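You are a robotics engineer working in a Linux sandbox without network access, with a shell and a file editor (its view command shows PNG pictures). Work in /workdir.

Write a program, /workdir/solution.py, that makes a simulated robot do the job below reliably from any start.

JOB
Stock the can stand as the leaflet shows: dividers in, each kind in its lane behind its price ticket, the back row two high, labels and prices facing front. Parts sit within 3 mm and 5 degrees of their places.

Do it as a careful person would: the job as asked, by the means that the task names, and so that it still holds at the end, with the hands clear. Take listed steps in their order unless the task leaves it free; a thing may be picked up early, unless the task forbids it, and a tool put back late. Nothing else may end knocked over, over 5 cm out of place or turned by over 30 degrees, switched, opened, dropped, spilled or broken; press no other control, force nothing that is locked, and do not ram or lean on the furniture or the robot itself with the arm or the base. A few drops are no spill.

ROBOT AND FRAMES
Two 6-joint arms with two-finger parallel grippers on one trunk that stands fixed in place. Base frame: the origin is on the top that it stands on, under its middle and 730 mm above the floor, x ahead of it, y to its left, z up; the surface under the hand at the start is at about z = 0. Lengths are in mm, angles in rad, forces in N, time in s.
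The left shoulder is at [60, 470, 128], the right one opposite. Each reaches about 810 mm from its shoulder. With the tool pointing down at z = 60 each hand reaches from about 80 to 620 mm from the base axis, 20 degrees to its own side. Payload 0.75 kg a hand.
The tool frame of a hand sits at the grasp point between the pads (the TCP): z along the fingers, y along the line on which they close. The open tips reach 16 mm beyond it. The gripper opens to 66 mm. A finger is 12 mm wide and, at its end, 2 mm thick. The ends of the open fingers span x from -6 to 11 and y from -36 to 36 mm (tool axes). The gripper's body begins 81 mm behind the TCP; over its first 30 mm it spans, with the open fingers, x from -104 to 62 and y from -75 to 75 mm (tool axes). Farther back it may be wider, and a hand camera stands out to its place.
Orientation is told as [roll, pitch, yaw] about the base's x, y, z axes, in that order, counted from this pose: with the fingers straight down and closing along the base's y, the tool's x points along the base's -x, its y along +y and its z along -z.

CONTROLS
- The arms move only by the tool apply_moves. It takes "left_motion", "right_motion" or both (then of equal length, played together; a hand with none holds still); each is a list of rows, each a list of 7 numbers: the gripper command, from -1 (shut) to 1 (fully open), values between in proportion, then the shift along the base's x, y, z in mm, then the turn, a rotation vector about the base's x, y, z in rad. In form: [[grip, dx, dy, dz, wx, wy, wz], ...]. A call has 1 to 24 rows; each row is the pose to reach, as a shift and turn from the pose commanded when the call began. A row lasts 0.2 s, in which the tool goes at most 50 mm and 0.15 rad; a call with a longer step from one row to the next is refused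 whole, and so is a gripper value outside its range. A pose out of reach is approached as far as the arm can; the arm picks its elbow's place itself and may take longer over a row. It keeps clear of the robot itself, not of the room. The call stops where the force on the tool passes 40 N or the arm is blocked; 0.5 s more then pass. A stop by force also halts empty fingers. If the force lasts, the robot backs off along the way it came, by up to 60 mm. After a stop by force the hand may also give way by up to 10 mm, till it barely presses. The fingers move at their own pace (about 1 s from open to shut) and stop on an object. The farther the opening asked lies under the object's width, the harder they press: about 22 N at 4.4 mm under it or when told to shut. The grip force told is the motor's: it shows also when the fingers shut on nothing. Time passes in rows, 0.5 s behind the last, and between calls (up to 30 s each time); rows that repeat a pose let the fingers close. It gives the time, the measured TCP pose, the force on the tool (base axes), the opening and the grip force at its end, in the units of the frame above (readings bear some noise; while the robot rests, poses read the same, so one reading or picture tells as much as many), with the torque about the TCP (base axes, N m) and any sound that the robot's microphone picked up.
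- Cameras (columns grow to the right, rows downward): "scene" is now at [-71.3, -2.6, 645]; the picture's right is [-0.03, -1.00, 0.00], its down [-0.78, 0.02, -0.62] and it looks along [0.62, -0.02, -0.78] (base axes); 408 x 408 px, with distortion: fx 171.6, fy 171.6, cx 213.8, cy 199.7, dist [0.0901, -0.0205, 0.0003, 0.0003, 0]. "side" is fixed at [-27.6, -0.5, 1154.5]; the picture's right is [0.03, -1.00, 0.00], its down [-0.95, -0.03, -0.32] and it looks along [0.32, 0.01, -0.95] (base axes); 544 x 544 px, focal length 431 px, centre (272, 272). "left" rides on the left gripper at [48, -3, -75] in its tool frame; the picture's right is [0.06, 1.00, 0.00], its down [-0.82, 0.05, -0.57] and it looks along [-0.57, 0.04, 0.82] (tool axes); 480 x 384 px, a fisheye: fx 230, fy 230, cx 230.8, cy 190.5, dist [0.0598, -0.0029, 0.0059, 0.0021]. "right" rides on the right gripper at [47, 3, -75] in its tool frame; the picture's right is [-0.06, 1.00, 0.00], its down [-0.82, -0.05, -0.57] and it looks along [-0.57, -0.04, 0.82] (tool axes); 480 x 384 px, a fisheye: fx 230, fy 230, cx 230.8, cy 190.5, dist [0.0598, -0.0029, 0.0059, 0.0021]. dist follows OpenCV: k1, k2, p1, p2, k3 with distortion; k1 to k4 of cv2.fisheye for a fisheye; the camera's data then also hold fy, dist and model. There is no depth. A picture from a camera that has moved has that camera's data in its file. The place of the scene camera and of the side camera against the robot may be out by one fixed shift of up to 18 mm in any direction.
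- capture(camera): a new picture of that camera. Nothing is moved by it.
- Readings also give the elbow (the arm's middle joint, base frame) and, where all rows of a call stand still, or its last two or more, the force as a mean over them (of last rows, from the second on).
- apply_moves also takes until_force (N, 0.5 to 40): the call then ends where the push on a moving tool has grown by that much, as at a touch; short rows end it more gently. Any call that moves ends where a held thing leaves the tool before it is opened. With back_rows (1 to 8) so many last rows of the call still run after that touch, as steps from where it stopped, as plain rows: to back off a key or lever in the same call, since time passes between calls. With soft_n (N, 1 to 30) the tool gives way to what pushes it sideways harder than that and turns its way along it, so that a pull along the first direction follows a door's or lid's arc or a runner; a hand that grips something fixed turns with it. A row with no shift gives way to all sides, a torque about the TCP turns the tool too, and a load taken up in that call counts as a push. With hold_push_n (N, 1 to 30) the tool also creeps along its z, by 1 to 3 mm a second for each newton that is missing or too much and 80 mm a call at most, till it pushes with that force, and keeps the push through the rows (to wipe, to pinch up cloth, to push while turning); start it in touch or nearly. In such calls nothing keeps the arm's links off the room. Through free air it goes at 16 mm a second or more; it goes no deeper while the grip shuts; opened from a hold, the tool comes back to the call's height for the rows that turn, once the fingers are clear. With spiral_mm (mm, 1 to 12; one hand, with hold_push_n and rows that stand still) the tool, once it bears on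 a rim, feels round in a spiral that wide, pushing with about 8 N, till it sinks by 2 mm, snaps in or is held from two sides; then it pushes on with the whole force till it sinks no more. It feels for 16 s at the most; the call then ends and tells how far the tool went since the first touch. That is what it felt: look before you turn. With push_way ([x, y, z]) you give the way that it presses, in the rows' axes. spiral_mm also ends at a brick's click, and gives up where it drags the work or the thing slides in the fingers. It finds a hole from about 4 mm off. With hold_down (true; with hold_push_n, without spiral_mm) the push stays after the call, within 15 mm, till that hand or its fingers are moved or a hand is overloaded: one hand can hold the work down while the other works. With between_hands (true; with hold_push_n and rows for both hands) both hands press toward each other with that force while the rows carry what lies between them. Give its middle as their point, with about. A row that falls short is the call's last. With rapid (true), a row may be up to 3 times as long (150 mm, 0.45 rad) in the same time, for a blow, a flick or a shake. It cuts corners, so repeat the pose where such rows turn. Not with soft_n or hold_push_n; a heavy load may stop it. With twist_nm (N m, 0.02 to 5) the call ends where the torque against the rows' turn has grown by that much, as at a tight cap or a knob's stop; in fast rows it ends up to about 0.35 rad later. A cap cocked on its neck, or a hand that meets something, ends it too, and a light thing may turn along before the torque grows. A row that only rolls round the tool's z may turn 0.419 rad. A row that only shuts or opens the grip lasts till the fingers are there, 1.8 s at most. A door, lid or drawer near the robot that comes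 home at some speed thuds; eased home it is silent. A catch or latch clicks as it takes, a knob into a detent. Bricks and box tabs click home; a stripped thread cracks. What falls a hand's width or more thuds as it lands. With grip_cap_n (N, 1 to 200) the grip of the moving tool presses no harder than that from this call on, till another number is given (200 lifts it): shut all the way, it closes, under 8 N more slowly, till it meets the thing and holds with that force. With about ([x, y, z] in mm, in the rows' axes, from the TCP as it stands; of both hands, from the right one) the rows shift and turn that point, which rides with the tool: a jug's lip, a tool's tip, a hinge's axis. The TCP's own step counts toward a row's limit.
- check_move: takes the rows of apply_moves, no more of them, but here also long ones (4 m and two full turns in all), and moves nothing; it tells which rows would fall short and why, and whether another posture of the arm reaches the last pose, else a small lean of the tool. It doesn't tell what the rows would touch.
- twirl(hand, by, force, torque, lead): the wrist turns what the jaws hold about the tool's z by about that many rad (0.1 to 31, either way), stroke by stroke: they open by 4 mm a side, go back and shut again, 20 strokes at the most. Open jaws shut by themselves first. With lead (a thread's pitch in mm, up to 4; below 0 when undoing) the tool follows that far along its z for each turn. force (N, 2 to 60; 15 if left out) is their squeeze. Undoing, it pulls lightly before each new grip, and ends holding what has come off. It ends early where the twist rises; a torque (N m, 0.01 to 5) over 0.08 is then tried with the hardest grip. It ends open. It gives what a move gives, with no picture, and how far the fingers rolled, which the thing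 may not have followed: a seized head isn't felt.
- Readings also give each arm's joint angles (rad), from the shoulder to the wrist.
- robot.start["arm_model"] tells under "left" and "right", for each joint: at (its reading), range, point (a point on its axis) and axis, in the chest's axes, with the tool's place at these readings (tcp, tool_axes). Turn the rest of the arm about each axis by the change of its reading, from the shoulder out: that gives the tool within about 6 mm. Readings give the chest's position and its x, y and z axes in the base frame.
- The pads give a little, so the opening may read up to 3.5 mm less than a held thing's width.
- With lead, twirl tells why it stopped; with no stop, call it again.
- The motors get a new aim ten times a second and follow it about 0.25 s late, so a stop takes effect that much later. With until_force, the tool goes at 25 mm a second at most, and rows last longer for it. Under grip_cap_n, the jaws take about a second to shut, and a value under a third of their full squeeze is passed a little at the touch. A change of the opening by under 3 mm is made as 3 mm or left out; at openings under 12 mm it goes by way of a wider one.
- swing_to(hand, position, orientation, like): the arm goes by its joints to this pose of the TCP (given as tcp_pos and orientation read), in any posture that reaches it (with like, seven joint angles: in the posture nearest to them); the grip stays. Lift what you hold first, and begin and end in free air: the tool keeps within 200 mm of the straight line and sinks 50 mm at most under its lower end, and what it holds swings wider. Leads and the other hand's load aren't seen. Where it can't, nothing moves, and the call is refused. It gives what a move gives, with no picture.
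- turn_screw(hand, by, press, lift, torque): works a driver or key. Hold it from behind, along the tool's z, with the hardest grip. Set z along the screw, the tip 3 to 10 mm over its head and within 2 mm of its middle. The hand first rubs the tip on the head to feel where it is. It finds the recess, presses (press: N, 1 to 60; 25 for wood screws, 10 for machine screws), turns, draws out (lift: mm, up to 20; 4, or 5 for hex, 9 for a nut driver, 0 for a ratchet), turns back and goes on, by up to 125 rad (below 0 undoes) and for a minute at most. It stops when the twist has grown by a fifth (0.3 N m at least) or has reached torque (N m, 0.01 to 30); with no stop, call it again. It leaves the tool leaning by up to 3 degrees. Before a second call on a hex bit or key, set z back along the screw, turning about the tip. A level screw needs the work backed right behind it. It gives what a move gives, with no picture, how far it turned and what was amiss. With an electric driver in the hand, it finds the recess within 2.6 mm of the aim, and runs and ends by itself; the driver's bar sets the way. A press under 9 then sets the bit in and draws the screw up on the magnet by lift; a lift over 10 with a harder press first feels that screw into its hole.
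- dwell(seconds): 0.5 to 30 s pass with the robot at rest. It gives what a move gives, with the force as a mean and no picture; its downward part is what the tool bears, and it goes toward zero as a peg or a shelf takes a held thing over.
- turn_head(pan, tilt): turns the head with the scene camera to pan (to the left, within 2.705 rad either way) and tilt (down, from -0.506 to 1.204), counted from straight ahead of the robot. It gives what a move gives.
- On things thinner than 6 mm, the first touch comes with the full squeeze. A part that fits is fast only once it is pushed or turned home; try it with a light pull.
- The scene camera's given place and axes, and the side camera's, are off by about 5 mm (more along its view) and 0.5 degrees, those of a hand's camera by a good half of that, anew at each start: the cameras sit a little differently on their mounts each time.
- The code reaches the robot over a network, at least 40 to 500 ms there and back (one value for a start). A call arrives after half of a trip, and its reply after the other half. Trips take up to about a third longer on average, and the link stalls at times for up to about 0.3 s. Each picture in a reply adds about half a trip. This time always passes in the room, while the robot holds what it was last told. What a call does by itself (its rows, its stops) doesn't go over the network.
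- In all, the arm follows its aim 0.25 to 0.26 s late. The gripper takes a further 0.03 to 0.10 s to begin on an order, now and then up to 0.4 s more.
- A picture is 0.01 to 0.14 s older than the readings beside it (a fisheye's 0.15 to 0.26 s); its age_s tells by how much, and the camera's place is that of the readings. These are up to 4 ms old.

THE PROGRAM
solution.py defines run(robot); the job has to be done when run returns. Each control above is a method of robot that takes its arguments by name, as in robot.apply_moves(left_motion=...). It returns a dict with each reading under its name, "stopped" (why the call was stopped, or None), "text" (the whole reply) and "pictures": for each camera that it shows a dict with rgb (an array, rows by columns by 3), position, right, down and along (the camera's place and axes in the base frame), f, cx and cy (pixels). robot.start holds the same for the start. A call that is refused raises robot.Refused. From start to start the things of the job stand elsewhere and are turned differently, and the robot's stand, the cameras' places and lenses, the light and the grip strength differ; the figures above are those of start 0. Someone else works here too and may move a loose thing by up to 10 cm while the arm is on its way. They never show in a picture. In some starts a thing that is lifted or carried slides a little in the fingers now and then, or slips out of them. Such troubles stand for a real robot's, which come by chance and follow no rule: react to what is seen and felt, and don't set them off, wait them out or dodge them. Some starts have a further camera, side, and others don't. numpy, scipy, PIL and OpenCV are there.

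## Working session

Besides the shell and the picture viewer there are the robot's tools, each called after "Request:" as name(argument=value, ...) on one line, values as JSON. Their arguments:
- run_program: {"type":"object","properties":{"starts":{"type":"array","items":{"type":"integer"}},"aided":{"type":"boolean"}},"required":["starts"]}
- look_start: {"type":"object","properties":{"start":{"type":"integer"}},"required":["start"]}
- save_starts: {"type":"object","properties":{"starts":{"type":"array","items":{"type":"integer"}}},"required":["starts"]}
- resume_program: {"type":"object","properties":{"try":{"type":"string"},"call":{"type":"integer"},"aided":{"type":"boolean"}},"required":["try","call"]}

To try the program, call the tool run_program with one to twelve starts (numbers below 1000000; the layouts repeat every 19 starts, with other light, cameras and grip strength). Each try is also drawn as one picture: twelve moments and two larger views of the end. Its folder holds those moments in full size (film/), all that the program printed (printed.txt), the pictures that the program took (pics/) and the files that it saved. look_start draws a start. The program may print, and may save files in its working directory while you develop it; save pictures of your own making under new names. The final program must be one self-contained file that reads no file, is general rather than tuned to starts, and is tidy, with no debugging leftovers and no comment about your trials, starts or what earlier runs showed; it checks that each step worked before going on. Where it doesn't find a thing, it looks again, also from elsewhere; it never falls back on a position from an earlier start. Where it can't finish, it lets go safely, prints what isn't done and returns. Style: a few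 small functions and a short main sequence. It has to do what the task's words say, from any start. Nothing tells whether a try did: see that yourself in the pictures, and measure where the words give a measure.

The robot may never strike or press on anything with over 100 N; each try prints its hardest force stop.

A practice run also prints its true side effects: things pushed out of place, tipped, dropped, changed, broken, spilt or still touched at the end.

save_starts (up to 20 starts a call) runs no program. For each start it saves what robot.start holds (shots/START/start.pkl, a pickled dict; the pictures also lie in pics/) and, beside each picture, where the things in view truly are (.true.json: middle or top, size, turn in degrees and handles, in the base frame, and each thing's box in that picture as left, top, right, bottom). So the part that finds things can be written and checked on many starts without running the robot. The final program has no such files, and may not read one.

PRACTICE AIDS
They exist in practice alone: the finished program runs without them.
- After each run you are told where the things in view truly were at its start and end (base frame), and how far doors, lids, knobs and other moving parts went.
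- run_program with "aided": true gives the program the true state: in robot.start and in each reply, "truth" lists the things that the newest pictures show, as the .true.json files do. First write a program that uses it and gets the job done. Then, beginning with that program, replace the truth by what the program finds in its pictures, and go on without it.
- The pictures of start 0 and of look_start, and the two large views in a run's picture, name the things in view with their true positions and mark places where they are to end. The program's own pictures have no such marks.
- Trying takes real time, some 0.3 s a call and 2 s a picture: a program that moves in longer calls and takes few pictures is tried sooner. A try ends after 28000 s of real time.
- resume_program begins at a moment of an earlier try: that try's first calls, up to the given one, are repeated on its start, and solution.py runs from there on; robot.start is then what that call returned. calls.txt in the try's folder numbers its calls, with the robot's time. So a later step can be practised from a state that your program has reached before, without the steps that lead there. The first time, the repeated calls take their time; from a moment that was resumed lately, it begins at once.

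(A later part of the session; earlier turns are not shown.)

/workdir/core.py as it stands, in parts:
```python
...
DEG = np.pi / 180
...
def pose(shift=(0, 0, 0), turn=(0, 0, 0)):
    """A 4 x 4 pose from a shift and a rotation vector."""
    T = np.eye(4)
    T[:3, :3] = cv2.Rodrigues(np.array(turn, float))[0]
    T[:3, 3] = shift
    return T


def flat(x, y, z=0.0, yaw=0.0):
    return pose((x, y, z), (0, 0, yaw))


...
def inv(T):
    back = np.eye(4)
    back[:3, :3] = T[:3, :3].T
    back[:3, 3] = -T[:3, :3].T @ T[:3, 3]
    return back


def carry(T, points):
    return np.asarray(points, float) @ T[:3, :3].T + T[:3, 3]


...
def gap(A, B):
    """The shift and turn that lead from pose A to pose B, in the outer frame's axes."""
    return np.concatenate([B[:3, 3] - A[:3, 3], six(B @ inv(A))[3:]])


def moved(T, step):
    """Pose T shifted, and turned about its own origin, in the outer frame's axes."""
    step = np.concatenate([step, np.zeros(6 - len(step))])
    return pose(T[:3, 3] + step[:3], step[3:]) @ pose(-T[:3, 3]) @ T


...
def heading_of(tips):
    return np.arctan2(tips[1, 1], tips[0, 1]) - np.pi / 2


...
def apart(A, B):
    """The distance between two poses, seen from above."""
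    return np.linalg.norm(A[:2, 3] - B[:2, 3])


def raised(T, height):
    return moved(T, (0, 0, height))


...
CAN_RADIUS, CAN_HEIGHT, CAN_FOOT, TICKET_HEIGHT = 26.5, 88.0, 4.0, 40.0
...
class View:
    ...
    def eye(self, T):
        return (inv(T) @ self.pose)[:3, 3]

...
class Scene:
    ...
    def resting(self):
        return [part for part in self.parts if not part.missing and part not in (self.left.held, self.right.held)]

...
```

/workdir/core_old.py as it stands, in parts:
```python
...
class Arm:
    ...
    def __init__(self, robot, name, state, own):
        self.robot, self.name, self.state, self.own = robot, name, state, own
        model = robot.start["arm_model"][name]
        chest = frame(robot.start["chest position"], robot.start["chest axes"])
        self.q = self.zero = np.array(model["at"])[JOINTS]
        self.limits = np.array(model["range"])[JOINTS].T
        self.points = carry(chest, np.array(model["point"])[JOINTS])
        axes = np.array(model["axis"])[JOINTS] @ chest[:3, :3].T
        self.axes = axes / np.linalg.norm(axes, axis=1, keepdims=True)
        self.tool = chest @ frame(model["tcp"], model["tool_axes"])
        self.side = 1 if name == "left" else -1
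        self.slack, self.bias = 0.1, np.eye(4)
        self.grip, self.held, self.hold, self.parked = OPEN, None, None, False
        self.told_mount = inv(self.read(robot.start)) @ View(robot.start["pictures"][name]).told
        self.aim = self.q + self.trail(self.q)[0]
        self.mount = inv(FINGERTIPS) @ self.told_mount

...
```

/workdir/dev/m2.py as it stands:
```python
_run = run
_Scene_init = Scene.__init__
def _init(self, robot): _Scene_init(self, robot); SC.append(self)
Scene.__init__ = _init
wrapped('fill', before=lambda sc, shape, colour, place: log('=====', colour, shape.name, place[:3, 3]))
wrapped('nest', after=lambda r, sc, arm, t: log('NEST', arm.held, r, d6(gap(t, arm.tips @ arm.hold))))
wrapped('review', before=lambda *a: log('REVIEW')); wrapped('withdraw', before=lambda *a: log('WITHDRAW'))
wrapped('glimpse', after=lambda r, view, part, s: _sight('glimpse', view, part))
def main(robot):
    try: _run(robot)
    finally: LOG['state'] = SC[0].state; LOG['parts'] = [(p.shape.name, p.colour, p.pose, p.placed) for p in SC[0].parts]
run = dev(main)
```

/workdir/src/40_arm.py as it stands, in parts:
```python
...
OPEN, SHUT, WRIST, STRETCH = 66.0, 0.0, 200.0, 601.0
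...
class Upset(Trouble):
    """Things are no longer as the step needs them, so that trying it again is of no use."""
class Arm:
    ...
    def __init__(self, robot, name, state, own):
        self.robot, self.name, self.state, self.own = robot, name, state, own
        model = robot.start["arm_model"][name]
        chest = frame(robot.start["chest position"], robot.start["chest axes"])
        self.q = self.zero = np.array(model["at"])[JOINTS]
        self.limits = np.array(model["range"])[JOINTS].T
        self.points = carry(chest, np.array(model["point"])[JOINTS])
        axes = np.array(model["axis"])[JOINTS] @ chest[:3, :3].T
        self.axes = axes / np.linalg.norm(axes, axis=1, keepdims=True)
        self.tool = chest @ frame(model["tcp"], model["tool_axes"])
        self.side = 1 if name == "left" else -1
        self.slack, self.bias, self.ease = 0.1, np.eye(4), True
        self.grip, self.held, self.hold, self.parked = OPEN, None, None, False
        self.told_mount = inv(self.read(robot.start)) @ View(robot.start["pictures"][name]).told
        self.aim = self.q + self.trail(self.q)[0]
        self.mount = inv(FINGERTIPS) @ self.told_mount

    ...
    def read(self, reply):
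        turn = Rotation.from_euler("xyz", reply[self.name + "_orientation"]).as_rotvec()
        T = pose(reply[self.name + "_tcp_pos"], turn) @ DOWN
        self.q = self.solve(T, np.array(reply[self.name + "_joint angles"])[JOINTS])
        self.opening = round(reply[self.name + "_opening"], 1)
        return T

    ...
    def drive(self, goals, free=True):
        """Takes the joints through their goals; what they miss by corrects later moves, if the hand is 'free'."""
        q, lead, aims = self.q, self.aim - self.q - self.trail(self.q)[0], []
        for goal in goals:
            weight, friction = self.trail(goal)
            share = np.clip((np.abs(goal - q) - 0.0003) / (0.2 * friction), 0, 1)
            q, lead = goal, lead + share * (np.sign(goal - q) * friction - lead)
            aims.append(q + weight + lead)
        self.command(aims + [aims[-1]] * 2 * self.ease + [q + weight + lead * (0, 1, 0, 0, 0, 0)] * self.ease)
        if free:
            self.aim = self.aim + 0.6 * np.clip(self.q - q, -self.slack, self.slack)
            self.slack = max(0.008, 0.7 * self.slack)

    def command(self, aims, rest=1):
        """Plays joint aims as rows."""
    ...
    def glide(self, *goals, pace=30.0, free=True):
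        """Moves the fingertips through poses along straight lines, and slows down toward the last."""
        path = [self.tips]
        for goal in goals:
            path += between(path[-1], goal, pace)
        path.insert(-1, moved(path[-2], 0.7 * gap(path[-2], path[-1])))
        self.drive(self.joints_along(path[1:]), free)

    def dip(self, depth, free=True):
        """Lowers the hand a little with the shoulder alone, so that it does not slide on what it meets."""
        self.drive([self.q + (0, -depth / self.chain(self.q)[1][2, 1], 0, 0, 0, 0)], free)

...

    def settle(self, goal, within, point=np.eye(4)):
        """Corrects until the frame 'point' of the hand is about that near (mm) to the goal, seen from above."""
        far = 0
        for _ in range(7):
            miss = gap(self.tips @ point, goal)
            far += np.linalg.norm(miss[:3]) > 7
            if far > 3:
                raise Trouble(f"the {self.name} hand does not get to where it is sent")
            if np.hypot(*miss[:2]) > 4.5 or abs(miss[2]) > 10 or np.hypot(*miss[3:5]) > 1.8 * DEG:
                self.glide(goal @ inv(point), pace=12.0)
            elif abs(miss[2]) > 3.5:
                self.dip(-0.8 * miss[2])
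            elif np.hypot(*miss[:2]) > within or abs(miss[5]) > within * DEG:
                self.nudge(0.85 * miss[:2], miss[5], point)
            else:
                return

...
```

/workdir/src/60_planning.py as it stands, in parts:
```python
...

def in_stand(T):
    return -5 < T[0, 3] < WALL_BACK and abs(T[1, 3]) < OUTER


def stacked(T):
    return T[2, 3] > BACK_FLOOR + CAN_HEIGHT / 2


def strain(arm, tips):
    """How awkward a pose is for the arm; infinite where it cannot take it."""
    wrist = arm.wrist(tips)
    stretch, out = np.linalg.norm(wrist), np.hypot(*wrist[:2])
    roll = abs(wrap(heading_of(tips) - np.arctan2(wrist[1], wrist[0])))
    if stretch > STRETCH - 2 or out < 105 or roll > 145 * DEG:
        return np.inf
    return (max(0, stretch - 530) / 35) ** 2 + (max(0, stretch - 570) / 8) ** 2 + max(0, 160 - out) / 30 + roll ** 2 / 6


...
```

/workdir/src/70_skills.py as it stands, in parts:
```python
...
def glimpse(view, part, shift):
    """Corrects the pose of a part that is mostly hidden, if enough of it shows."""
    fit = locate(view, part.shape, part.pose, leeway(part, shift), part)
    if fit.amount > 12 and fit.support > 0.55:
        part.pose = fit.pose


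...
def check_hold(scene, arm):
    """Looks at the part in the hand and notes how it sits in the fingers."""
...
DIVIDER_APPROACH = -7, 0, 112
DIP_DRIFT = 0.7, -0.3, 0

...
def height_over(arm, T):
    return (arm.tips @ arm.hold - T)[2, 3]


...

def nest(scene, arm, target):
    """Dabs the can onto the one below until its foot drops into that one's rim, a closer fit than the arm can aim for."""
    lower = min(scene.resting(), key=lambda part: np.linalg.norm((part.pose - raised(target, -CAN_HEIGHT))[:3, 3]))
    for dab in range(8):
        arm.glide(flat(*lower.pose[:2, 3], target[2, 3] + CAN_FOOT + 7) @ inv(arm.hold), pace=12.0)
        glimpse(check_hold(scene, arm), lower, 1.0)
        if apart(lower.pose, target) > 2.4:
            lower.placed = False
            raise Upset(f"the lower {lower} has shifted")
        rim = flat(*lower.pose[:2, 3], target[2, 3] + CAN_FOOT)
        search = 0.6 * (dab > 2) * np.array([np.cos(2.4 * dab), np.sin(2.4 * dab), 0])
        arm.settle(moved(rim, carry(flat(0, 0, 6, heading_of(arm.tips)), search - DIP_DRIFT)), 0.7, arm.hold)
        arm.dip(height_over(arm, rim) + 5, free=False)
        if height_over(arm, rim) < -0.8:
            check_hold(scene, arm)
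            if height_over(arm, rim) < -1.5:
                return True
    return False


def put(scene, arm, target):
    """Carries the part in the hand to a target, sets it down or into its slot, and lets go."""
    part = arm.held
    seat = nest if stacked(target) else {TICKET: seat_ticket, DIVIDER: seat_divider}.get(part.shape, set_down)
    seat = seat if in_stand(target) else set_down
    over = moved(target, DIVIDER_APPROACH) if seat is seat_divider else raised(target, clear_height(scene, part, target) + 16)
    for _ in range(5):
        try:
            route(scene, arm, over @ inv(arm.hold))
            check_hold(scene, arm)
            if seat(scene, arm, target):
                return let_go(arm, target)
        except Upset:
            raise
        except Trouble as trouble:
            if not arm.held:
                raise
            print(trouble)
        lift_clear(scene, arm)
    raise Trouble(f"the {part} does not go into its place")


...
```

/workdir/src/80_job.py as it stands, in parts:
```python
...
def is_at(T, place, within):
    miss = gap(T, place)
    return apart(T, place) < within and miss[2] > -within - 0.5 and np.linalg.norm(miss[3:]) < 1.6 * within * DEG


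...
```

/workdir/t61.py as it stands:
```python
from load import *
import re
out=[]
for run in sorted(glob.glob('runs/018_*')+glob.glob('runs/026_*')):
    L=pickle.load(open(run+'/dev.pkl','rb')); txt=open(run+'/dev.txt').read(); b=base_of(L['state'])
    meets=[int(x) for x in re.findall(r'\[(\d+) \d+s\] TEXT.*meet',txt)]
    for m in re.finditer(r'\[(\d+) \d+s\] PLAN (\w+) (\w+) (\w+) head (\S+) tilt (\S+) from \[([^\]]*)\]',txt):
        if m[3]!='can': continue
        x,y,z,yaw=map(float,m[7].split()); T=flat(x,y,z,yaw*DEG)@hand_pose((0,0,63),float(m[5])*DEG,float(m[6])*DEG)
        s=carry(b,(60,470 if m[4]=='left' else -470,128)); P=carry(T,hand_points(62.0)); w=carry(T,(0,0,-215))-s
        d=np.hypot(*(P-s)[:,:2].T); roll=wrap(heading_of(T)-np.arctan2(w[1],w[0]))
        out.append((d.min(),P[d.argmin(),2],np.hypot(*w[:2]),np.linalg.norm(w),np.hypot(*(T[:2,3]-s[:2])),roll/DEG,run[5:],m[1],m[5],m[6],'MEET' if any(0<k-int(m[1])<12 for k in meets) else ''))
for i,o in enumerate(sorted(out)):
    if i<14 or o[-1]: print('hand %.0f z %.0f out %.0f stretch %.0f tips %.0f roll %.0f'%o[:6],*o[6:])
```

```bash
cd /workdir && rm -rf src_bak_026 && cp -r src src_bak_026 && python3 - <<'E'
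import re
def sub(f,a,b,n=1):
    s=open(f).read(); assert s.count(a)>=1,(f,a); open(f,'w').write(s.replace(a,b) if n==0 else s.replace(a,b,n))
f='src/40_arm.py'
sub(f,"self.slack, self.bias, self.ease = 0.1, np.eye(4), True","self.slack, self.bias = 0.1, np.eye(4)")
sub(f,"self.command(aims + [aims[-1]] * 2 * self.ease + [q + weight + lead * (0, 1, 0, 0, 0, 0)] * self.ease)","self.command(aims + aims[-1:] * 2 + [q + weight + lead * (0, 1, 0, 0, 0, 0)])")
sub(f,'''    def settle(self, goal, within, point=np.eye(4)):
        """Corrects until the frame 'point' of the hand is about that near (mm) to the goal, seen from above."""''','''    def settle(self, goal, within, point=np.eye(4), height=3.5):
        """Corrects until the frame 'point' of the hand is about that near (mm) to the goal, sideways and in height."""''')
sub(f,"elif abs(miss[2]) > 3.5:\n                self.dip(-0.8 * miss[2])","elif abs(miss[2]) > height:\n                self.dip(-0.8 * np.clip(miss[2], 1 - height, height + 1) if height > 4 else -0.8 * miss[2])") if False else None
sub(f,"elif abs(miss[2]) > 3.5:","elif abs(miss[2]) > height:")
f='src/70_skills.py'
s=open(f).read(); a=s.index('def nest('); b=s.index('def put(')
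s=s[:a]+'''def nest(scene, arm, target):
    """Dabs the can onto the one below until its foot drops into that one's rim, a closer fit than the arm can aim for."""
    lower = min(scene.resting(), key=lambda part: np.linalg.norm((part.pose - raised(target, -CAN_HEIGHT))[:3, 3]))
    for dab in range(12):
        arm.glide(flat(*lower.pose[:2, 3], target[2, 3] + CAN_FOOT + 8) @ inv(arm.hold), pace=12.0)
        glimpse(check_hold(scene, arm), lower, 1.0)
        if apart(lower.pose, target) > 2.2:
            lower.placed = False
            raise Upset(f"the lower {lower} has shifted")
        rim = flat(*lower.pose[:2, 3], target[2, 3] + CAN_FOOT)
        search = np.clip(0.2 * dab - 0.2, 0, 1.1) * np.array([np.cos(2.4 * dab), np.sin(2.4 * dab), 0])
        arm.settle(moved(rim, carry(flat(0, 0, 7.5, heading_of(arm.tips)), search + DAB_AIM)), 0.7, arm.hold, height=5.0)
        arm.dip(height_over(arm, rim) + 5, free=False)
        if height_over(arm, rim) < -0.8:
            check_hold(scene, arm)
            if height_over(arm, rim) < -1.5:
                return True
        arm.dip(-12, free=False)
        arm.glide(raised(rim, 24) @ inv(arm.hold), pace=12.0)
    return False


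'''+s[b:]
s=s.replace("DIP_DRIFT = 0.7, -0.3, 0","DAB_AIM = 0.1, 0.2, 0")
open(f,'w').write(s)
f='src/80_job.py'
sub(f,'''    miss = gap(T, place)
    return apart(T, place) < within and miss''','''    """Whether a part at T sits in a place; a can that is nested on another one is centred by that."""
    miss = gap(T, place)
    return apart(T, place) < within + 3 * stacked(place) and miss''')
f='src/60_planning.py'
sub(f,'''    if stretch > STRETCH - 2 or out < 105 or roll > 145 * DEG:
        return np.inf
    return (max(0, stretch - 530) / 35) ** 2 + (max(0, stretch - 570) / 8) ** 2 + max(0, 160 - out) / 30 + roll ** 2 / 6''','''    from_base = np.linalg.norm((carry(tips, RAIL_ENDS) - arm.shoulder)[:, :2], axis=1).min()
    if stretch > STRETCH - 2 or out < 105 or from_base < 85 or roll > 145 * DEG:
        return np.inf
    cramp = max(0, 160 - out) / 30 + max(0, 125 - from_base) / 8
    return (max(0, stretch - 530) / 35) ** 2 + (max(0, stretch - 570) / 8) ** 2 + cramp + roll ** 2 / 6''')
sub(f,'''def in_stand(T):''','''RAIL_ENDS = (0, -75, -100), (0, 75, -100)


def in_stand(T):''')
E
sed -i 's/d=np.hypot(\*(P-s)\[:,:2\].T); roll/P=carry(T,RAIL_ENDS); d=np.hypot(*(P-s)[:,:2].T); roll/' t61.py; ./build.sh dev/m2.py; python3 t61.py | cut -c1-100; cat gath.log | tail -c 200
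```

```text
hand 75 z 157 out 161 stretch 207 tips 157 roll 111 018_start3 369 60 28 MEET
hand 75 z 157 out 161 stretch 207 tips 156 roll 111 026_start3 610 60 28 MEET
hand 76 z 156 out 161 stretch 207 tips 157 roll 111 026_start3 655 60 28 MEET
hand 76 z 157 out 161 stretch 208 tips 157 roll 111 026_start3 700 60 28 MEET
hand 77 z 156 out 163 stretch 208 tips 157 roll 112 026_start3 565 60 28 MEET
hand 77 z 150 out 171 stretch 207 tips 157 roll 118 026_start3 745 60 35 MEET
hand 77 z 151 out 171 stretch 207 tips 157 roll 118 026_start3 791 60 35 MEET
hand 90 z 152 out 157 stretch 196 tips 183 roll 99 018_start0 976 0 35 
hand 93 z 150 out 180 stretch 215 tips 178 roll 111 018_start9 318 45 35 
hand 103 z 151 out 119 stretch 166 tips 191 roll -76 018_start11 432 -75 35 
hand 103 z 150 out 196 stretch 228 tips 180 roll 116 026_start1 282 30 35 
hand 103 z 151 out 196 stretch 228 tips 181 roll 116 018_start1 309 30 35 
hand 104 z 150 out 129 stretch 174 tips 195 roll 79 018_start4 773 0 35 
hand 109 z 150 out 135 stretch 179 tips 200 roll -79 018_start3 680 30 35 
hand 112 z 157 out 169 stretch 213 tips 200 roll 88 018_start3 366 45 28 MEET
```

```bash
cd /workdir && timeout 550 python3 t9.py 3 9 11 0 | cut -c1-420; cat gath.log | tail -c 300
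```

```text
3 8s wd:L0/30/541:R0/20/450 wd:L0/30/541 wd:L0/20/496 bt:R90/10/553 yt:R90/0/525 rt:R90/0/464 gt:R90/0/406 yc:R15/28/527 rc:L-90/35/536 gc:R60/0/501 bc:L-45/10/504 yc:R15/10/530 rc:L-60/20/528 gc:R60/20/369 bc:L60/20/520 yc:R-255/28/568 rc:L-45/0/455:R60/28/487 gc:R60/28/445 bc:L-30/0/455:L-45/28/478
9 8s wd:L0/30/502:R0/40/426 wd:L0/40/547 wd:L0/20/522 bt:R90/10/565 yt:R90/0/538 rt:R90/10/448 gt:R90/0/424 yc:R15/35/523 rc:L-75/35/552 gc:R45/10/491 bc:L-60/20/500 yc:R60/20/495 rc:L-75/35/500 gc:R60/20/391 bc:L-60/20/440 yc:R60/35/528 rc:L-45/0/473:R60/28/509 gc:R45/28/466 bc:L-30/0/473:L-45/28/506
11 6s wd:L0/30/553:R0/20/477 wd:L0/40/537 wd:L0/20/513 bt:R90/20/541 yt:R90/0/548 rt:R90/0/489 gt:R90/0/433 yc:R45/28/529 rc:L-75/35/545 gc:R45/10/499 bc:L-45/10/529 yc:R15/28/509 rc:L-60/20/542 gc:R60/20/399 bc:L-60/20/432 yc:R45/35/537 rc:L-60/0/463:R60/28/517 gc:R30/28/476 bc:L-30/20/533
0 6s wd:L0/30/555:R0/30/461 wd:L0/30/555 wd:L0/20/517 bt:R90/20/546 yt:R90/10/520 rt:R90/0/495 gt:R90/0/439 yc:R45/35/510 rc:L-75/35/549 gc:R45/10/506 bc:L-45/20/496 yc:R15/28/513 rc:L-75/28/519 gc:R60/20/406 bc:L-60/20/436 yc:R45/35/542 rc:L-60/0/465:R60/28/523 gc:R30/28/482 bc:L-45/20/534
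ns/023_start11 20; runs/023_start4 20; runs/023_start8 22; runs/024_start1 15; runs/024_start11 29; runs/024_start4 44; runs/024_start8 39; runs/026_start0 55; runs/026_start1 62; runs/026_start3 44; runs/026_start4 85; runs/026_start5 41; runs/026_start6 91; runs/026_start7 54; runs/026_start8 67; 
```

Request:
run_program(starts=[9,10,11,12,13,14,15,16,17,18], aided=true)

```text
start 9: the program ran to its end; ended at 1421 s after 733 calls; force stops 0; side effects: none; picture: runs/027_start9/film.png
truly, at the start (base frame, mm): divider middle [315.0, 214.0, 52.0], turned -77.0 degrees; divider middle [321.0, 187.0, 52.0], turned -77.0 degrees; divider middle [328.0, 160.0, 52.0], turned -77.0 degrees; blue price ticket middle [420.0, -252.0, 27.0], turned -93.0 degrees; yellow price ticket middle [340.0, -248.0, 27.0], turned -93.0 degrees; red price ticket middle [459.0, -254.0, 27.0], turned -93.0 degrees; green price ticket middle [380.0, -250.0, 27.0], turned -93.0 degrees; herring can middle [293.0, 392.0, 48.0], turned -49.0 degrees; pineapple can middle [235.0, -444.0, 48.0], turned -57.0 degrees; tomato paste can middle [386.0, 321.0, 48.0], turned -80.0 degrees; baked beans can middle [318.0, -445.0, 48.0], turned -115.0 degrees; herring can middle [469.0, 332.0, 48.0], turned -131.0 degrees; pineapple can middle [402.0, -364.0, 48.0], turned -104.0 degrees; tomato paste can middle [375.0, 403.0, 48.0], turned -92.0 degrees; baked beans can middle [401.0, -447.0, 48.0], turned -141.0 degrees; herring can middle [457.0, 414.0, 48.0], turned -132.0 degrees
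truly, at the end (base frame, mm): divider middle [388.0, -98.0, 53.0], turned -90.0 degrees; divider middle [388.0, -30.0, 53.0], turned -90.0 degrees; divider middle [388.0, 38.0, 53.0], turned -90.0 degrees; blue price ticket middle [306.0, 71.0, 34.0], turned -90.0 degrees; yellow price ticket middle [306.0, 3.0, 34.0], turned -90.0 degrees; red price ticket middle [306.0, -64.0, 34.0], turned -90.0 degrees; green price ticket middle [306.0, -132.0, 34.0], turned -90.0 degrees; herring can middle [427.0, 71.0, 97.0], turned -88.0 degrees; pineapple can middle [426.0, 4.0, 181.0], turned -90.0 degrees; tomato paste can middle [348.0, -65.0, 62.0], turned -89.0 degrees; baked beans can middle [346.0, -132.0, 62.0], turned -90.0 degrees; herring can middle [347.0, 71.0, 62.0], turned -90.0 degrees; pineapple can middle [426.0, 3.0, 97.0], turned -89.0 degrees; tomato paste can middle [428.0, -64.0, 181.0], turned -90.0 degrees; baked beans can middle [426.0, -133.0, 97.0], turned -90.0 degrees; herring can middle [427.0, 71.0, 181.0], turned -90.0 degrees

start 10: the program ran to its end; ended at 1552 s after 840 calls; force stops 0; side effects: none; picture: runs/027_start10/film.png
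truly, at the start (base frame, mm): divider middle [319.0, 126.0, 52.0], turned -75.0 degrees; divider middle [326.0, 99.0, 52.0], turned -75.0 degrees; divider middle [334.0, 72.0, 52.0], turned -75.0 degrees; blue price ticket middle [262.0, -306.0, 27.0], turned -113.0 degrees; yellow price ticket middle [188.0, -274.0, 27.0], turned -113.0 degrees; red price ticket middle [299.0, -322.0, 27.0], turned -113.0 degrees; green price ticket middle [225.0, -290.0, 27.0], turned -113.0 degrees; herring can middle [248.0, 324.0, 48.0], turned -52.0 degrees; pineapple can middle [290.0, -549.0, 48.0], turned -50.0 degrees; tomato paste can middle [337.0, 248.0, 48.0], turned -84.0 degrees; baked beans can middle [372.0, -540.0, 48.0], turned -107.0 degrees; herring can middle [420.0, 255.0, 48.0], turned -134.0 degrees; pineapple can middle [445.0, -448.0, 48.0], turned -96.0 degrees; tomato paste can middle [331.0, 331.0, 48.0], turned -95.0 degrees; baked beans can middle [455.0, -530.0, 48.0], turned -133.0 degrees; herring can middle [413.0, 337.0, 48.0], turned -135.0 degrees
truly, at the end (base frame, mm): divider middle [388.0, -62.0, 53.0], turned -90.0 degrees; divider middle [388.0, -130.0, 53.0], turned -90.0 degrees; divider middle [388.0, -198.0, 53.0], turned -90.0 degrees; blue price ticket middle [306.0, -29.0, 34.0], turned -90.0 degrees; yellow price ticket middle [306.0, -96.0, 34.0], turned -90.0 degrees; red price ticket middle [307.0, -165.0, 34.0], turned -90.0 degrees; green price ticket middle [307.0, -233.0, 34.0], turned -90.0 degrees; herring can middle [428.0, -27.0, 97.0], turned -90.0 degrees; pineapple can middle [290.0, -549.0, 48.0], turned -50.0 degrees; tomato paste can middle [347.0, -165.0, 62.0], turned -91.0 degrees; baked beans can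 middle [372.0, -540.0, 48.0], turned -107.0 degrees; herring can middle [420.0, 255.0, 48.0], turned -134.0 degrees; pineapple can middle [427.0, -96.0, 97.0], turned -89.0 degrees; tomato paste can middle [331.0, 331.0, 48.0], turned -95.0 degrees; baked beans can middle [455.0, -530.0, 48.0], turned -133.0 degrees; herring can middle [413.0, 337.0, 48.0], turned -135.0 degrees

start 11: the program ran to its end; ended at 1723 s after 815 calls; force stops 0; side effects: none; picture: runs/027_start11/film.png
truly, at the start (base frame, mm): divider middle [400.0, 224.0, 52.0], turned -103.0 degrees; divider middle [393.0, 196.0, 52.0], turned -103.0 degrees; divider middle [387.0, 169.0, 52.0], turned -103.0 degrees; blue price ticket middle [341.0, -261.0, 27.0], turned -84.0 degrees; yellow price ticket middle [262.0, -269.0, 27.0], turned -84.0 degrees; red price ticket middle [381.0, -256.0, 27.0], turned -84.0 degrees; green price ticket middle [302.0, -265.0, 27.0], turned -84.0 degrees; herring can middle [239.0, 437.0, 48.0], turned -72.0 degrees; pineapple can middle [288.0, -475.0, 48.0], turned -48.0 degrees; tomato paste can middle [297.0, 335.0, 48.0], turned -104.0 degrees; baked beans can middle [371.0, -463.0, 48.0], turned -105.0 degrees; herring can middle [377.0, 313.0, 48.0], turned -155.0 degrees; pineapple can middle [441.0, -369.0, 48.0], turned -94.0 degrees; tomato paste can middle [319.0, 415.0, 48.0], turned -116.0 degrees; baked beans can middle [453.0, -451.0, 48.0], turned -132.0 degrees; herring can middle [399.0, 393.0, 48.0], turned -155.0 degrees
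truly, at the end (base frame, mm): divider middle [387.0, -98.0, 53.0], turned -90.0 degrees; divider middle [388.0, -30.0, 53.0], turned -90.0 degrees; divider middle [388.0, 38.0, 53.0], turned -90.0 degrees; blue price ticket middle [306.0, 73.0, 34.0], turned -90.0 degrees; yellow price ticket middle [306.0, 3.0, 34.0], turned -90.0 degrees; red price ticket middle [306.0, -64.0, 34.0], turned -90.0 degrees; green price ticket middle [305.0, -133.0, 34.0], turned -90.0 degrees; herring can middle [427.0, 70.0, 181.0], turned -90.0 degrees; pineapple can middle [427.0, 3.0, 97.0], turned -88.0 degrees; tomato paste can middle [348.0, -65.0, 62.0], turned -90.0 degrees; baked beans can middle [347.0, -132.0, 62.0], turned -90.0 degrees; herring can middle [427.0, 71.0, 97.0], turned -90.0 degrees; pineapple can middle [347.0, 4.0, 62.0], turned -89.0 degrees; tomato paste can middle [427.0, -65.0, 181.0], turned -90.0 degrees; baked beans can middle [426.0, -132.0, 97.0], turned -90.0 degrees; herring can middle [347.0, 71.0, 62.0], turned -90.0 degrees

start 12: the program ran to its end; ended at 1590 s after 748 calls; force stops 0; side effects: none; picture: runs/027_start12/film.png
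truly, at the start (base frame, mm): divider middle [251.0, 187.0, 52.0], turned -60.0 degrees; divider middle [265.0, 163.0, 52.0], turned -60.0 degrees; divider middle [279.0, 139.0, 52.0], turned -60.0 degrees; blue price ticket middle [366.0, -246.0, 27.0], turned -76.0 degrees; yellow price ticket middle [288.0, -265.0, 27.0], turned -76.0 degrees; red price ticket middle [405.0, -236.0, 27.0], turned -76.0 degrees; green price ticket middle [327.0, -255.0, 27.0], turned -76.0 degrees; herring can middle [249.0, 422.0, 48.0], turned -59.0 degrees; pineapple can middle [320.0, -482.0, 48.0], turned -43.0 degrees; tomato paste can middle [328.0, 335.0, 48.0], turned -91.0 degrees; baked beans can middle [401.0, -464.0, 48.0], turned -101.0 degrees; herring can middle [411.0, 331.0, 48.0], turned -142.0 degrees; pineapple can middle [463.0, -364.0, 48.0], turned -90.0 degrees; tomato paste can middle [332.0, 418.0, 48.0], turned -103.0 degrees; baked beans can middle [481.0, -445.0, 48.0], turned -127.0 degrees; herring can middle [415.0, 414.0, 48.0], turned -143.0 degrees
truly, at the end (base frame, mm): divider middle [388.0, -30.0, 53.0], turned -90.0 degrees; divider middle [388.0, 38.0, 53.0], turned -90.0 degrees; divider middle [388.0, -98.0, 53.0], turned -90.0 degrees; blue price ticket middle [305.0, 71.0, 34.0], turned -90.0 degrees; yellow price ticket middle [306.0, 3.0, 34.0], turned -90.0 degrees; red price ticket middle [305.0, -65.0, 34.0], turned -90.0 degrees; green price ticket middle [306.0, -133.0, 34.0], turned -90.0 degrees; herring can middle [346.0, 73.0, 62.0], turned -90.0 degrees; pineapple can middle [427.0, 5.0, 97.0], turned -90.0 degrees; tomato paste can middle [347.0, -65.0, 62.0], turned -90.0 degrees; baked beans can middle [348.0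, -132.0, 62.0], turned -90.0 degrees; herring can middle [427.0, 71.0, 97.0], turned -90.0 degrees; pineapple can middle [347.0, 3.0, 62.0], turned -89.0 degrees; tomato paste can middle [427.0, -64.0, 181.0], turned -89.0 degrees; baked beans can middle [427.0, -133.0, 97.0], turned -91.0 degrees; herring can middle [427.0, 71.0, 181.0], turned -91.0 degrees

start 13: the program ran to its end; ended at 1887 s after 943 calls; force stops 0; side effects: none; picture: runs/027_start13/film.png
truly, at the start (base frame, mm): divider middle [265.0, 236.0, 52.0], turned -119.0 degrees; divider middle [252.0, 212.0, 52.0], turned -119.0 degrees; divider middle [238.0, 187.0, 52.0], turned -119.0 degrees; blue price ticket middle [318.0, -243.0, 27.0], turned -81.0 degrees; yellow price ticket middle [239.0, -256.0, 27.0], turned -81.0 degrees; red price ticket middle [357.0, -237.0, 27.0], turned -81.0 degrees; green price ticket middle [278.0, -250.0, 27.0], turned -81.0 degrees; herring can middle [240.0, 421.0, 48.0], turned -51.0 degrees; pineapple can middle [255.0, -459.0, 48.0], turned -62.0 degrees; tomato paste can middle [330.0, 346.0, 48.0], turned -83.0 degrees; baked beans can middle [337.0, -467.0, 48.0], turned -119.0 degrees; herring can middle [413.0, 354.0, 48.0], turned -134.0 degrees; pineapple can middle [428.0, -393.0, 48.0], turned -108.0 degrees; tomato paste can middle [322.0, 429.0, 48.0], turned -95.0 degrees; baked beans can middle [420.0, -476.0, 48.0], turned -146.0 degrees; herring can middle [405.0, 437.0, 48.0], turned -134.0 degrees
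truly, at the end (base frame, mm): divider middle [338.0, -30.0, 53.0], turned -90.0 degrees; divider middle [338.0, 38.0, 53.0], turned -90.0 degrees; divider middle [338.0, -97.0, 53.0], turned -90.0 degrees; blue price ticket middle [257.0, 71.0, 34.0], turned -90.0 degrees; yellow price ticket middle [256.0, 3.0, 34.0], turned -90.0 degrees; red price ticket middle [255.0, -64.0, 34.0], turned -90.0 degrees; green price ticket middle [257.0, -131.0, 34.0], turned -90.0 degrees; herring can middle [240.0, 421.0, 48.0], turned -51.0 degrees; pineapple can middle [255.0, -459.0, 48.0], turned -62.0 degrees; tomato paste can middle [377.0, -66.0, 97.0], turned -89.0 degrees; baked beans can middle [337.0, -467.0, 48.0], turned -119.0 degrees; herring can middle [378.0, 73.0, 97.0], turned -90.0 degrees; pineapple can middle [298.0, 3.0, 62.0], turned -90.0 degrees; tomato paste can middle [322.0, 429.0, 48.0], turned -95.0 degrees; baked beans can middle [420.0, -476.0, 48.0], turned -146.0 degrees; herring can middle [405.0, 437.0, 48.0], turned -134.0 degrees

start 14: the program ran to its end; ended at 2162 s after 1185 calls; force stops 0; side effects: none; picture: runs/027_start14/film.png
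truly, at the start (base frame, mm): divider middle [351.0, 214.0, 52.0], turned -86.0 degrees; divider middle [354.0, 186.0, 52.0], turned -86.0 degrees; divider middle [356.0, 158.0, 52.0], turned -86.0 degrees; blue price ticket middle [393.0, -260.0, 27.0], turned -108.0 degrees; yellow price ticket middle [317.0, -236.0, 27.0], turned -108.0 degrees; red price ticket middle [432.0, -273.0, 27.0], turned -108.0 degrees; green price ticket middle [355.0, -248.0, 27.0], turned -108.0 degrees; herring can middle [247.0, 422.0, 48.0], turned -60.0 degrees; pineapple can middle [273.0, -455.0, 48.0], turned -56.0 degrees; tomato paste can middle [325.0, 335.0, 48.0], turned -92.0 degrees; baked beans can middle [356.0, -454.0, 48.0], turned -113.0 degrees; herring can middle [408.0, 330.0, 48.0], turned -142.0 degrees; pineapple can middle [438.0, -371.0, 48.0], turned -103.0 degrees; tomato paste can middle [330.0, 418.0, 48.0], turned -103.0 degrees; baked beans can middle [439.0, -454.0, 48.0], turned -140.0 degrees; herring can middle [413.0, 413.0, 48.0], turned -143.0 degrees
truly, at the end (base frame, mm): divider middle [388.0, -30.0, 53.0], turned -90.0 degrees; divider middle [388.0, -98.0, 53.0], turned -90.0 degrees; divider middle [388.0, 38.0, 53.0], turned -90.0 degrees; blue price ticket middle [306.0, 72.0, 34.0], turned -90.0 degrees; yellow price ticket middle [306.0, 3.0, 34.0], turned -90.0 degrees; red price ticket middle [305.0, -65.0, 34.0], turned -90.0 degrees; green price ticket middle [306.0, -133.0, 34.0], turned -90.0 degrees; herring can middle [346.0, 74.0, 62.0], turned -91.0 degrees; pineapple can middle [428.0, 5.0, 97.0], turned -90.0 degrees; tomato paste can middle [348.0, -63.0, 62.0], turned -90.0 degrees; baked beans can middle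 [347.0, -133.0, 62.0], turned -91.0 degrees; herring can middle [427.0, 72.0, 97.0], turned -90.0 degrees; pineapple can middle [347.0, 4.0, 62.0], turned -89.0 degrees; tomato paste can middle [426.0, -65.0, 181.0], turned -90.0 degrees; baked beans can middle [427.0, -133.0, 97.0], turned -91.0 degrees; herring can middle [428.0, 72.0, 181.0], turned -90.0 degrees

start 15: the program ran to its end; ended at 3073 s after 1685 calls; force stops 0; side effects: none; picture: runs/027_start15/film.png
truly, at the start (base frame, mm): divider middle [308.0, 251.0, 52.0], turned -77.0 degrees; divider middle [315.0, 224.0, 52.0], turned -77.0 degrees; divider middle [321.0, 197.0, 52.0], turned -77.0 degrees; blue price ticket middle [390.0, -248.0, 27.0], turned -86.0 degrees; yellow price ticket middle [311.0, -254.0, 27.0], turned -86.0 degrees; red price ticket middle [430.0, -245.0, 27.0], turned -86.0 degrees; green price ticket middle [351.0, -251.0, 27.0], turned -86.0 degrees; herring can middle [249.0, 423.0, 48.0], turned -49.0 degrees; pineapple can middle [244.0, -446.0, 48.0], turned -50.0 degrees; tomato paste can middle [342.0, 351.0, 48.0], turned -81.0 degrees; baked beans can middle [327.0, -437.0, 48.0], turned -107.0 degrees; herring can middle [424.0, 361.0, 48.0], turned -132.0 degrees; pineapple can middle [400.0, -345.0, 48.0], turned -97.0 degrees; tomato paste can middle [331.0, 433.0, 48.0], turned -93.0 degrees; baked beans can middle [409.0, -427.0, 48.0], turned -134.0 degrees; herring can middle [414.0, 443.0, 48.0], turned -133.0 degrees
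truly, at the end (base frame, mm): divider middle [388.0, -29.0, 53.0], turned -90.0 degrees; divider middle [388.0, 38.0, 53.0], turned -90.0 degrees; divider middle [388.0, -98.0, 53.0], turned -90.0 degrees; blue price ticket middle [307.0, 73.0, 34.0], turned -90.0 degrees; yellow price ticket middle [306.0, 4.0, 34.0], turned -90.0 degrees; red price ticket middle [306.0, -65.0, 34.0], turned -90.0 degrees; green price ticket middle [306.0, -133.0, 34.0], turned -90.0 degrees; herring can middle [346.0, 72.0, 62.0], turned -91.0 degrees; pineapple can middle [196.0, -112.0, 44.0], turned -89.0 degrees; tomato paste can middle [347.0, -65.0, 62.0], turned -90.0 degrees; baked beans can middle [346.0, -133.0, 62.0], turned -91.0 degrees; herring can middle [428.0, 72.0, 97.0], turned -90.0 degrees; pineapple can middle [430.0, 1.0, 97.0], turned -90.0 degrees; tomato paste can middle [331.0, 433.0, 48.0], turned -93.0 degrees; baked beans can middle [426.0, -133.0, 97.0], turned -91.0 degrees; herring can middle [414.0, 443.0, 48.0], turned -133.0 degrees

start 16: the program ran to its end; ended at 1561 s after 810 calls; force stops 0; side effects: none; picture: runs/027_start16/film.png
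truly, at the start (base frame, mm): divider middle [322.0, 181.0, 52.0], turned -83.0 degrees; divider middle [325.0, 153.0, 52.0], turned -83.0 degrees; divider middle [329.0, 125.0, 52.0], turned -83.0 degrees; blue price ticket middle [306.0, -321.0, 27.0], turned -114.0 degrees; yellow price ticket middle [233.0, -288.0, 27.0], turned -114.0 degrees; red price ticket middle [343.0, -338.0, 27.0], turned -114.0 degrees; green price ticket middle [270.0, -305.0, 27.0], turned -114.0 degrees; herring can middle [260.0, 375.0, 48.0], turned -57.0 degrees; pineapple can middle [264.0, -536.0, 48.0], turned -49.0 degrees; tomato paste can middle [341.0, 290.0, 48.0], turned -89.0 degrees; baked beans can middle [346.0, -525.0, 48.0], turned -106.0 degrees; herring can middle [424.0, 289.0, 48.0], turned -140.0 degrees; pineapple can middle [418.0, -432.0, 48.0], turned -95.0 degrees; tomato paste can middle [343.0, 373.0, 48.0], turned -101.0 degrees; baked beans can middle [428.0, -514.0, 48.0], turned -133.0 degrees; herring can middle [425.0, 372.0, 48.0], turned -140.0 degrees
truly, at the end (base frame, mm): divider middle [388.0, -148.0, 53.0], turned -90.0 degrees; divider middle [388.0, -80.0, 53.0], turned -90.0 degrees; divider middle [388.0, -12.0, 53.0], turned -90.0 degrees; blue price ticket middle [305.0, 22.0, 34.0], turned -90.0 degrees; yellow price ticket middle [307.0, -47.0, 34.0], turned -90.0 degrees; red price ticket middle [307.0, -113.0, 34.0], turned -90.0 degrees; green price ticket middle [306.0, -182.0, 34.0], turned -90.0 degrees; herring can middle [348.0, 22.0, 62.0], turned -91.0 degrees; pineapple can middle [348.0, -47.0, 62.0], turned -90.0 degrees; tomato paste can middle [347.0, -116.0, 62.0], turned -90.0 degrees; baked beans can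 middle [346.0, -183.0, 62.0], turned -91.0 degrees; herring can middle [429.0, 21.0, 97.0], turned -90.0 degrees; pineapple can middle [428.0, -47.0, 97.0], turned -89.0 degrees; tomato paste can middle [427.0, -115.0, 181.0], turned -91.0 degrees; baked beans can middle [427.0, -181.0, 97.0], turned -90.0 degrees; herring can middle [429.0, 21.0, 181.0], turned -90.0 degrees

start 17: the program ran to its end; ended at 1415 s after 743 calls; force stops 0; side effects: none; picture: runs/027_start17/film.png
truly, at the start (base frame, mm): divider middle [400.0, 226.0, 52.0], turned -100.0 degrees; divider middle [395.0, 198.0, 52.0], turned -100.0 degrees; divider middle [390.0, 170.0, 52.0], turned -100.0 degrees; blue price ticket middle [254.0, -232.0, 27.0], turned -55.0 degrees; yellow price ticket middle [189.0, -278.0, 27.0], turned -55.0 degrees; red price ticket middle [287.0, -209.0, 27.0], turned -55.0 degrees; green price ticket middle [222.0, -255.0, 27.0], turned -55.0 degrees; herring can middle [296.0, 443.0, 48.0], turned -68.0 degrees; pineapple can middle [308.0, -479.0, 48.0], turned -58.0 degrees; tomato paste can middle [361.0, 345.0, 48.0], turned -100.0 degrees; baked beans can middle [391.0, -481.0, 48.0], turned -115.0 degrees; herring can middle [442.0, 328.0, 48.0], turned -151.0 degrees; pineapple can middle [476.0, -400.0, 48.0], turned -104.0 degrees; tomato paste can middle [377.0, 426.0, 48.0], turned -112.0 degrees; baked beans can middle [474.0, -483.0, 48.0], turned -141.0 degrees; herring can middle [459.0, 409.0, 48.0], turned -151.0 degrees
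truly, at the end (base frame, mm): divider middle [388.0, -97.0, 53.0], turned -90.0 degrees; divider middle [388.0, 38.0, 53.0], turned -90.0 degrees; divider middle [388.0, -30.0, 53.0], turned -90.0 degrees; blue price ticket middle [306.0, 72.0, 34.0], turned -90.0 degrees; yellow price ticket middle [306.0, 4.0, 34.0], turned -90.0 degrees; red price ticket middle [306.0, -65.0, 34.0], turned -90.0 degrees; green price ticket middle [305.0, -132.0, 34.0], turned -90.0 degrees; herring can middle [427.0, 72.0, 181.0], turned -91.0 degrees; pineapple can middle [427.0, 5.0, 97.0], turned -89.0 degrees; tomato paste can middle [346.0, -64.0, 62.0], turned -90.0 degrees; baked beans can middle [347.0, -132.0, 62.0], turned -91.0 degrees; herring can middle [427.0, 72.0, 97.0], turned -89.0 degrees; pineapple can middle [346.0, 3.0, 62.0], turned -89.0 degrees; tomato paste can middle [427.0, -63.0, 181.0], turned -90.0 degrees; baked beans can middle [427.0, -133.0, 97.0], turned -90.0 degrees; herring can middle [347.0, 72.0, 62.0], turned -91.0 degrees

start 18: the program ran to its end; ended at 1484 s after 742 calls; force stops 0; side effects: none; picture: runs/027_start18/film.png
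truly, at the start (base frame, mm): divider middle [393.0, 224.0, 52.0], turned -107.0 degrees; divider middle [385.0, 197.0, 52.0], turned -107.0 degrees; divider middle [377.0, 171.0, 52.0], turned -107.0 degrees; blue price ticket middle [325.0, -261.0, 27.0], turned -96.0 degrees; yellow price ticket middle [245.0, -252.0, 27.0], turned -96.0 degrees; red price ticket middle [364.0, -265.0, 27.0], turned -96.0 degrees; green price ticket middle [285.0, -257.0, 27.0], turned -96.0 degrees; herring can middle [207.0, 436.0, 48.0], turned -66.0 degrees; pineapple can middle [236.0, -466.0, 48.0], turned -59.0 degrees; tomato paste can middle [275.0, 340.0, 48.0], turned -98.0 degrees; baked beans can middle [319.0, -470.0, 48.0], turned -116.0 degrees; herring can middle [357.0, 325.0, 48.0], turned -149.0 degrees; pineapple can middle [406.0, -390.0, 48.0], turned -106.0 degrees; tomato paste can middle [289.0, 422.0, 48.0], turned -110.0 degrees; baked beans can middle [402.0, -473.0, 48.0], turned -143.0 degrees; herring can middle [371.0, 407.0, 48.0], turned -150.0 degrees
truly, at the end (base frame, mm): divider middle [388.0, -30.0, 53.0], turned -90.0 degrees; divider middle [388.0, 38.0, 53.0], turned -90.0 degrees; divider middle [388.0, -98.0, 53.0], turned -90.0 degrees; blue price ticket middle [306.0, 72.0, 34.0], turned -90.0 degrees; yellow price ticket middle [307.0, 4.0, 34.0], turned -90.0 degrees; red price ticket middle [306.0, -65.0, 34.0], turned -91.0 degrees; green price ticket middle [306.0, -133.0, 34.0], turned -90.0 degrees; herring can middle [428.0, 71.0, 181.0], turned -90.0 degrees; pineapple can middle [426.0, 3.0, 181.0], turned -90.0 degrees; tomato paste can middle [346.0, -65.0, 62.0], turned -90.0 degrees; baked beans can middle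 [346.0, -134.0, 62.0], turned -91.0 degrees; herring can middle [428.0, 71.0, 97.0], turned -90.0 degrees; pineapple can middle [426.0, 3.0, 97.0], turned -89.0 degrees; tomato paste can middle [426.0, -63.0, 181.0], turned -90.0 degrees; baked beans can middle [426.0, -133.0, 97.0], turned -90.0 degrees; herring can middle [347.0, 72.0, 62.0], turned -90.0 degrees
```

```bash
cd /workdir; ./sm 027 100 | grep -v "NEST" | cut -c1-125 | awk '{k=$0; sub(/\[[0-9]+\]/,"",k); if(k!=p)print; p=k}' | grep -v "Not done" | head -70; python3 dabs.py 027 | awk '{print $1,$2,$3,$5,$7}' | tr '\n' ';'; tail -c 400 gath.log
```

```text
## runs/027_start10 [840 1552s] real 1754 s, cpu 151
  [391] PRINT the red can is not where it was <red can@131,52>
  [451] PRINT no green can was found <green can@131,52>
  [663] PRINT no green can was found <green can@51,17>
## runs/027_start11 [815 1723s] real 1824 s, cpu 112
  [452] TEXT ['stopped in row 6 (left hand): the held thing left the tool; the commanded pose is now t <red can@51,17>
  [452] PRINT the red can is not in the left hand <red can@51,17>
## runs/027_start12 [748 1590s] real 1711 s, cpu 140
  [116] PRINT no hand can bring a white divider to its place <white divider@91,8>
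  [378] PRINT the red can is not where it was <red can@131,52>
## runs/027_start13 [943 1887s] real 2041 s, cpu 236
  [273] PRINT no green ticket was found <green ticket@10,13>
  [345] PRINT no yellow can was found <yellow can@131,52>
  [417] PRINT the yellow can is not where it was <yellow can@131,52>
  [529] PRINT no green can was found <green can@131,52>
  [684] PRINT no yellow can was found <yellow can@51,17>
  [767] PRINT no green can was found <green can@51,17>
## runs/027_start14 [1185 2162s] real 2222 s, cpu 129
  [553] PRINT the lower yellow can has shifted <yellow can@131,136>
  [769] PRINT the red can is not where it was <red can@131,136>
  [991] PRINT the lower blue can has shifted <blue can@131,136>
## runs/027_start15 [1685 3073s] real 2970 s, cpu 173
  [548] PRINT the lower yellow can has shifted <yellow can@131,136>
  [746] PRINT the yellow can is not in its place <yellow can@131,52>
  [1450] PRINT the left hand does not get to where it is sent <yellow can@131,52>
  [1492] PRINT the yellow can is not in its place <yellow can@131,52>
## runs/027_start16 [810 1561s] real 1714 s, cpu 104
## runs/027_start17 [743 1415s] real 1612 s, cpu 126
  [142] PRINT no white divider was found <white divider@91,8>
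## runs/027_start18 [742 1483s] real 1675 s, cpu 141
  [146] PRINT no hand can bring a white divider to its place <white divider@91,8>
## runs/027_start9 [733 1421s] real 1574 s, cpu 96
start11 yellow right 2 1;start11 red right 1 1;start11 green right 7 1;start11 blue left 5 1;start12 yellow right 1 1;start12 red right 1 1;start12 green right 1 1;start12 blue left 1 1;start14 yellow right 13 1;start14 red right 2 1;start14 green right 4 1;start14 blue left 16 1;start15 yellow right 1 0;start16 yellow right 1 1;start16 red right 3 1;start16 green right 1 1;start16 blue left 8 1;start17 yellow right 1 1;start17 red right 1 1;start17 green right 1 1;start17 blue left 5 1;start18 yellow right 2 1;start18 red right 1 1;start18 green right 1 1;start18 blue left 5 1;_start9 yellow right 1 1;_start9 red right 1 1;_start9 green right 1 1;_start9 blue left 8 1;/026_start4 85; runs/026_start5 41; runs/026_start6 91; runs/026_start7 54; runs/026_start8 67; Counter({('survey', 'blue'): 446, ('survey', 'yellow'): 302, ('close', 'blue'): 296, ('held', 'blue'): 281, ('survey', 'red'): 277, ('survey', 'green'): 230, ('close', 'yellow'): 213, ('close', 'red'): 191, ('held', 'yellow'): 182, ('held', 'red'): 150, ('close', 'green'): 127, ('held', 'green'): 123})
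```

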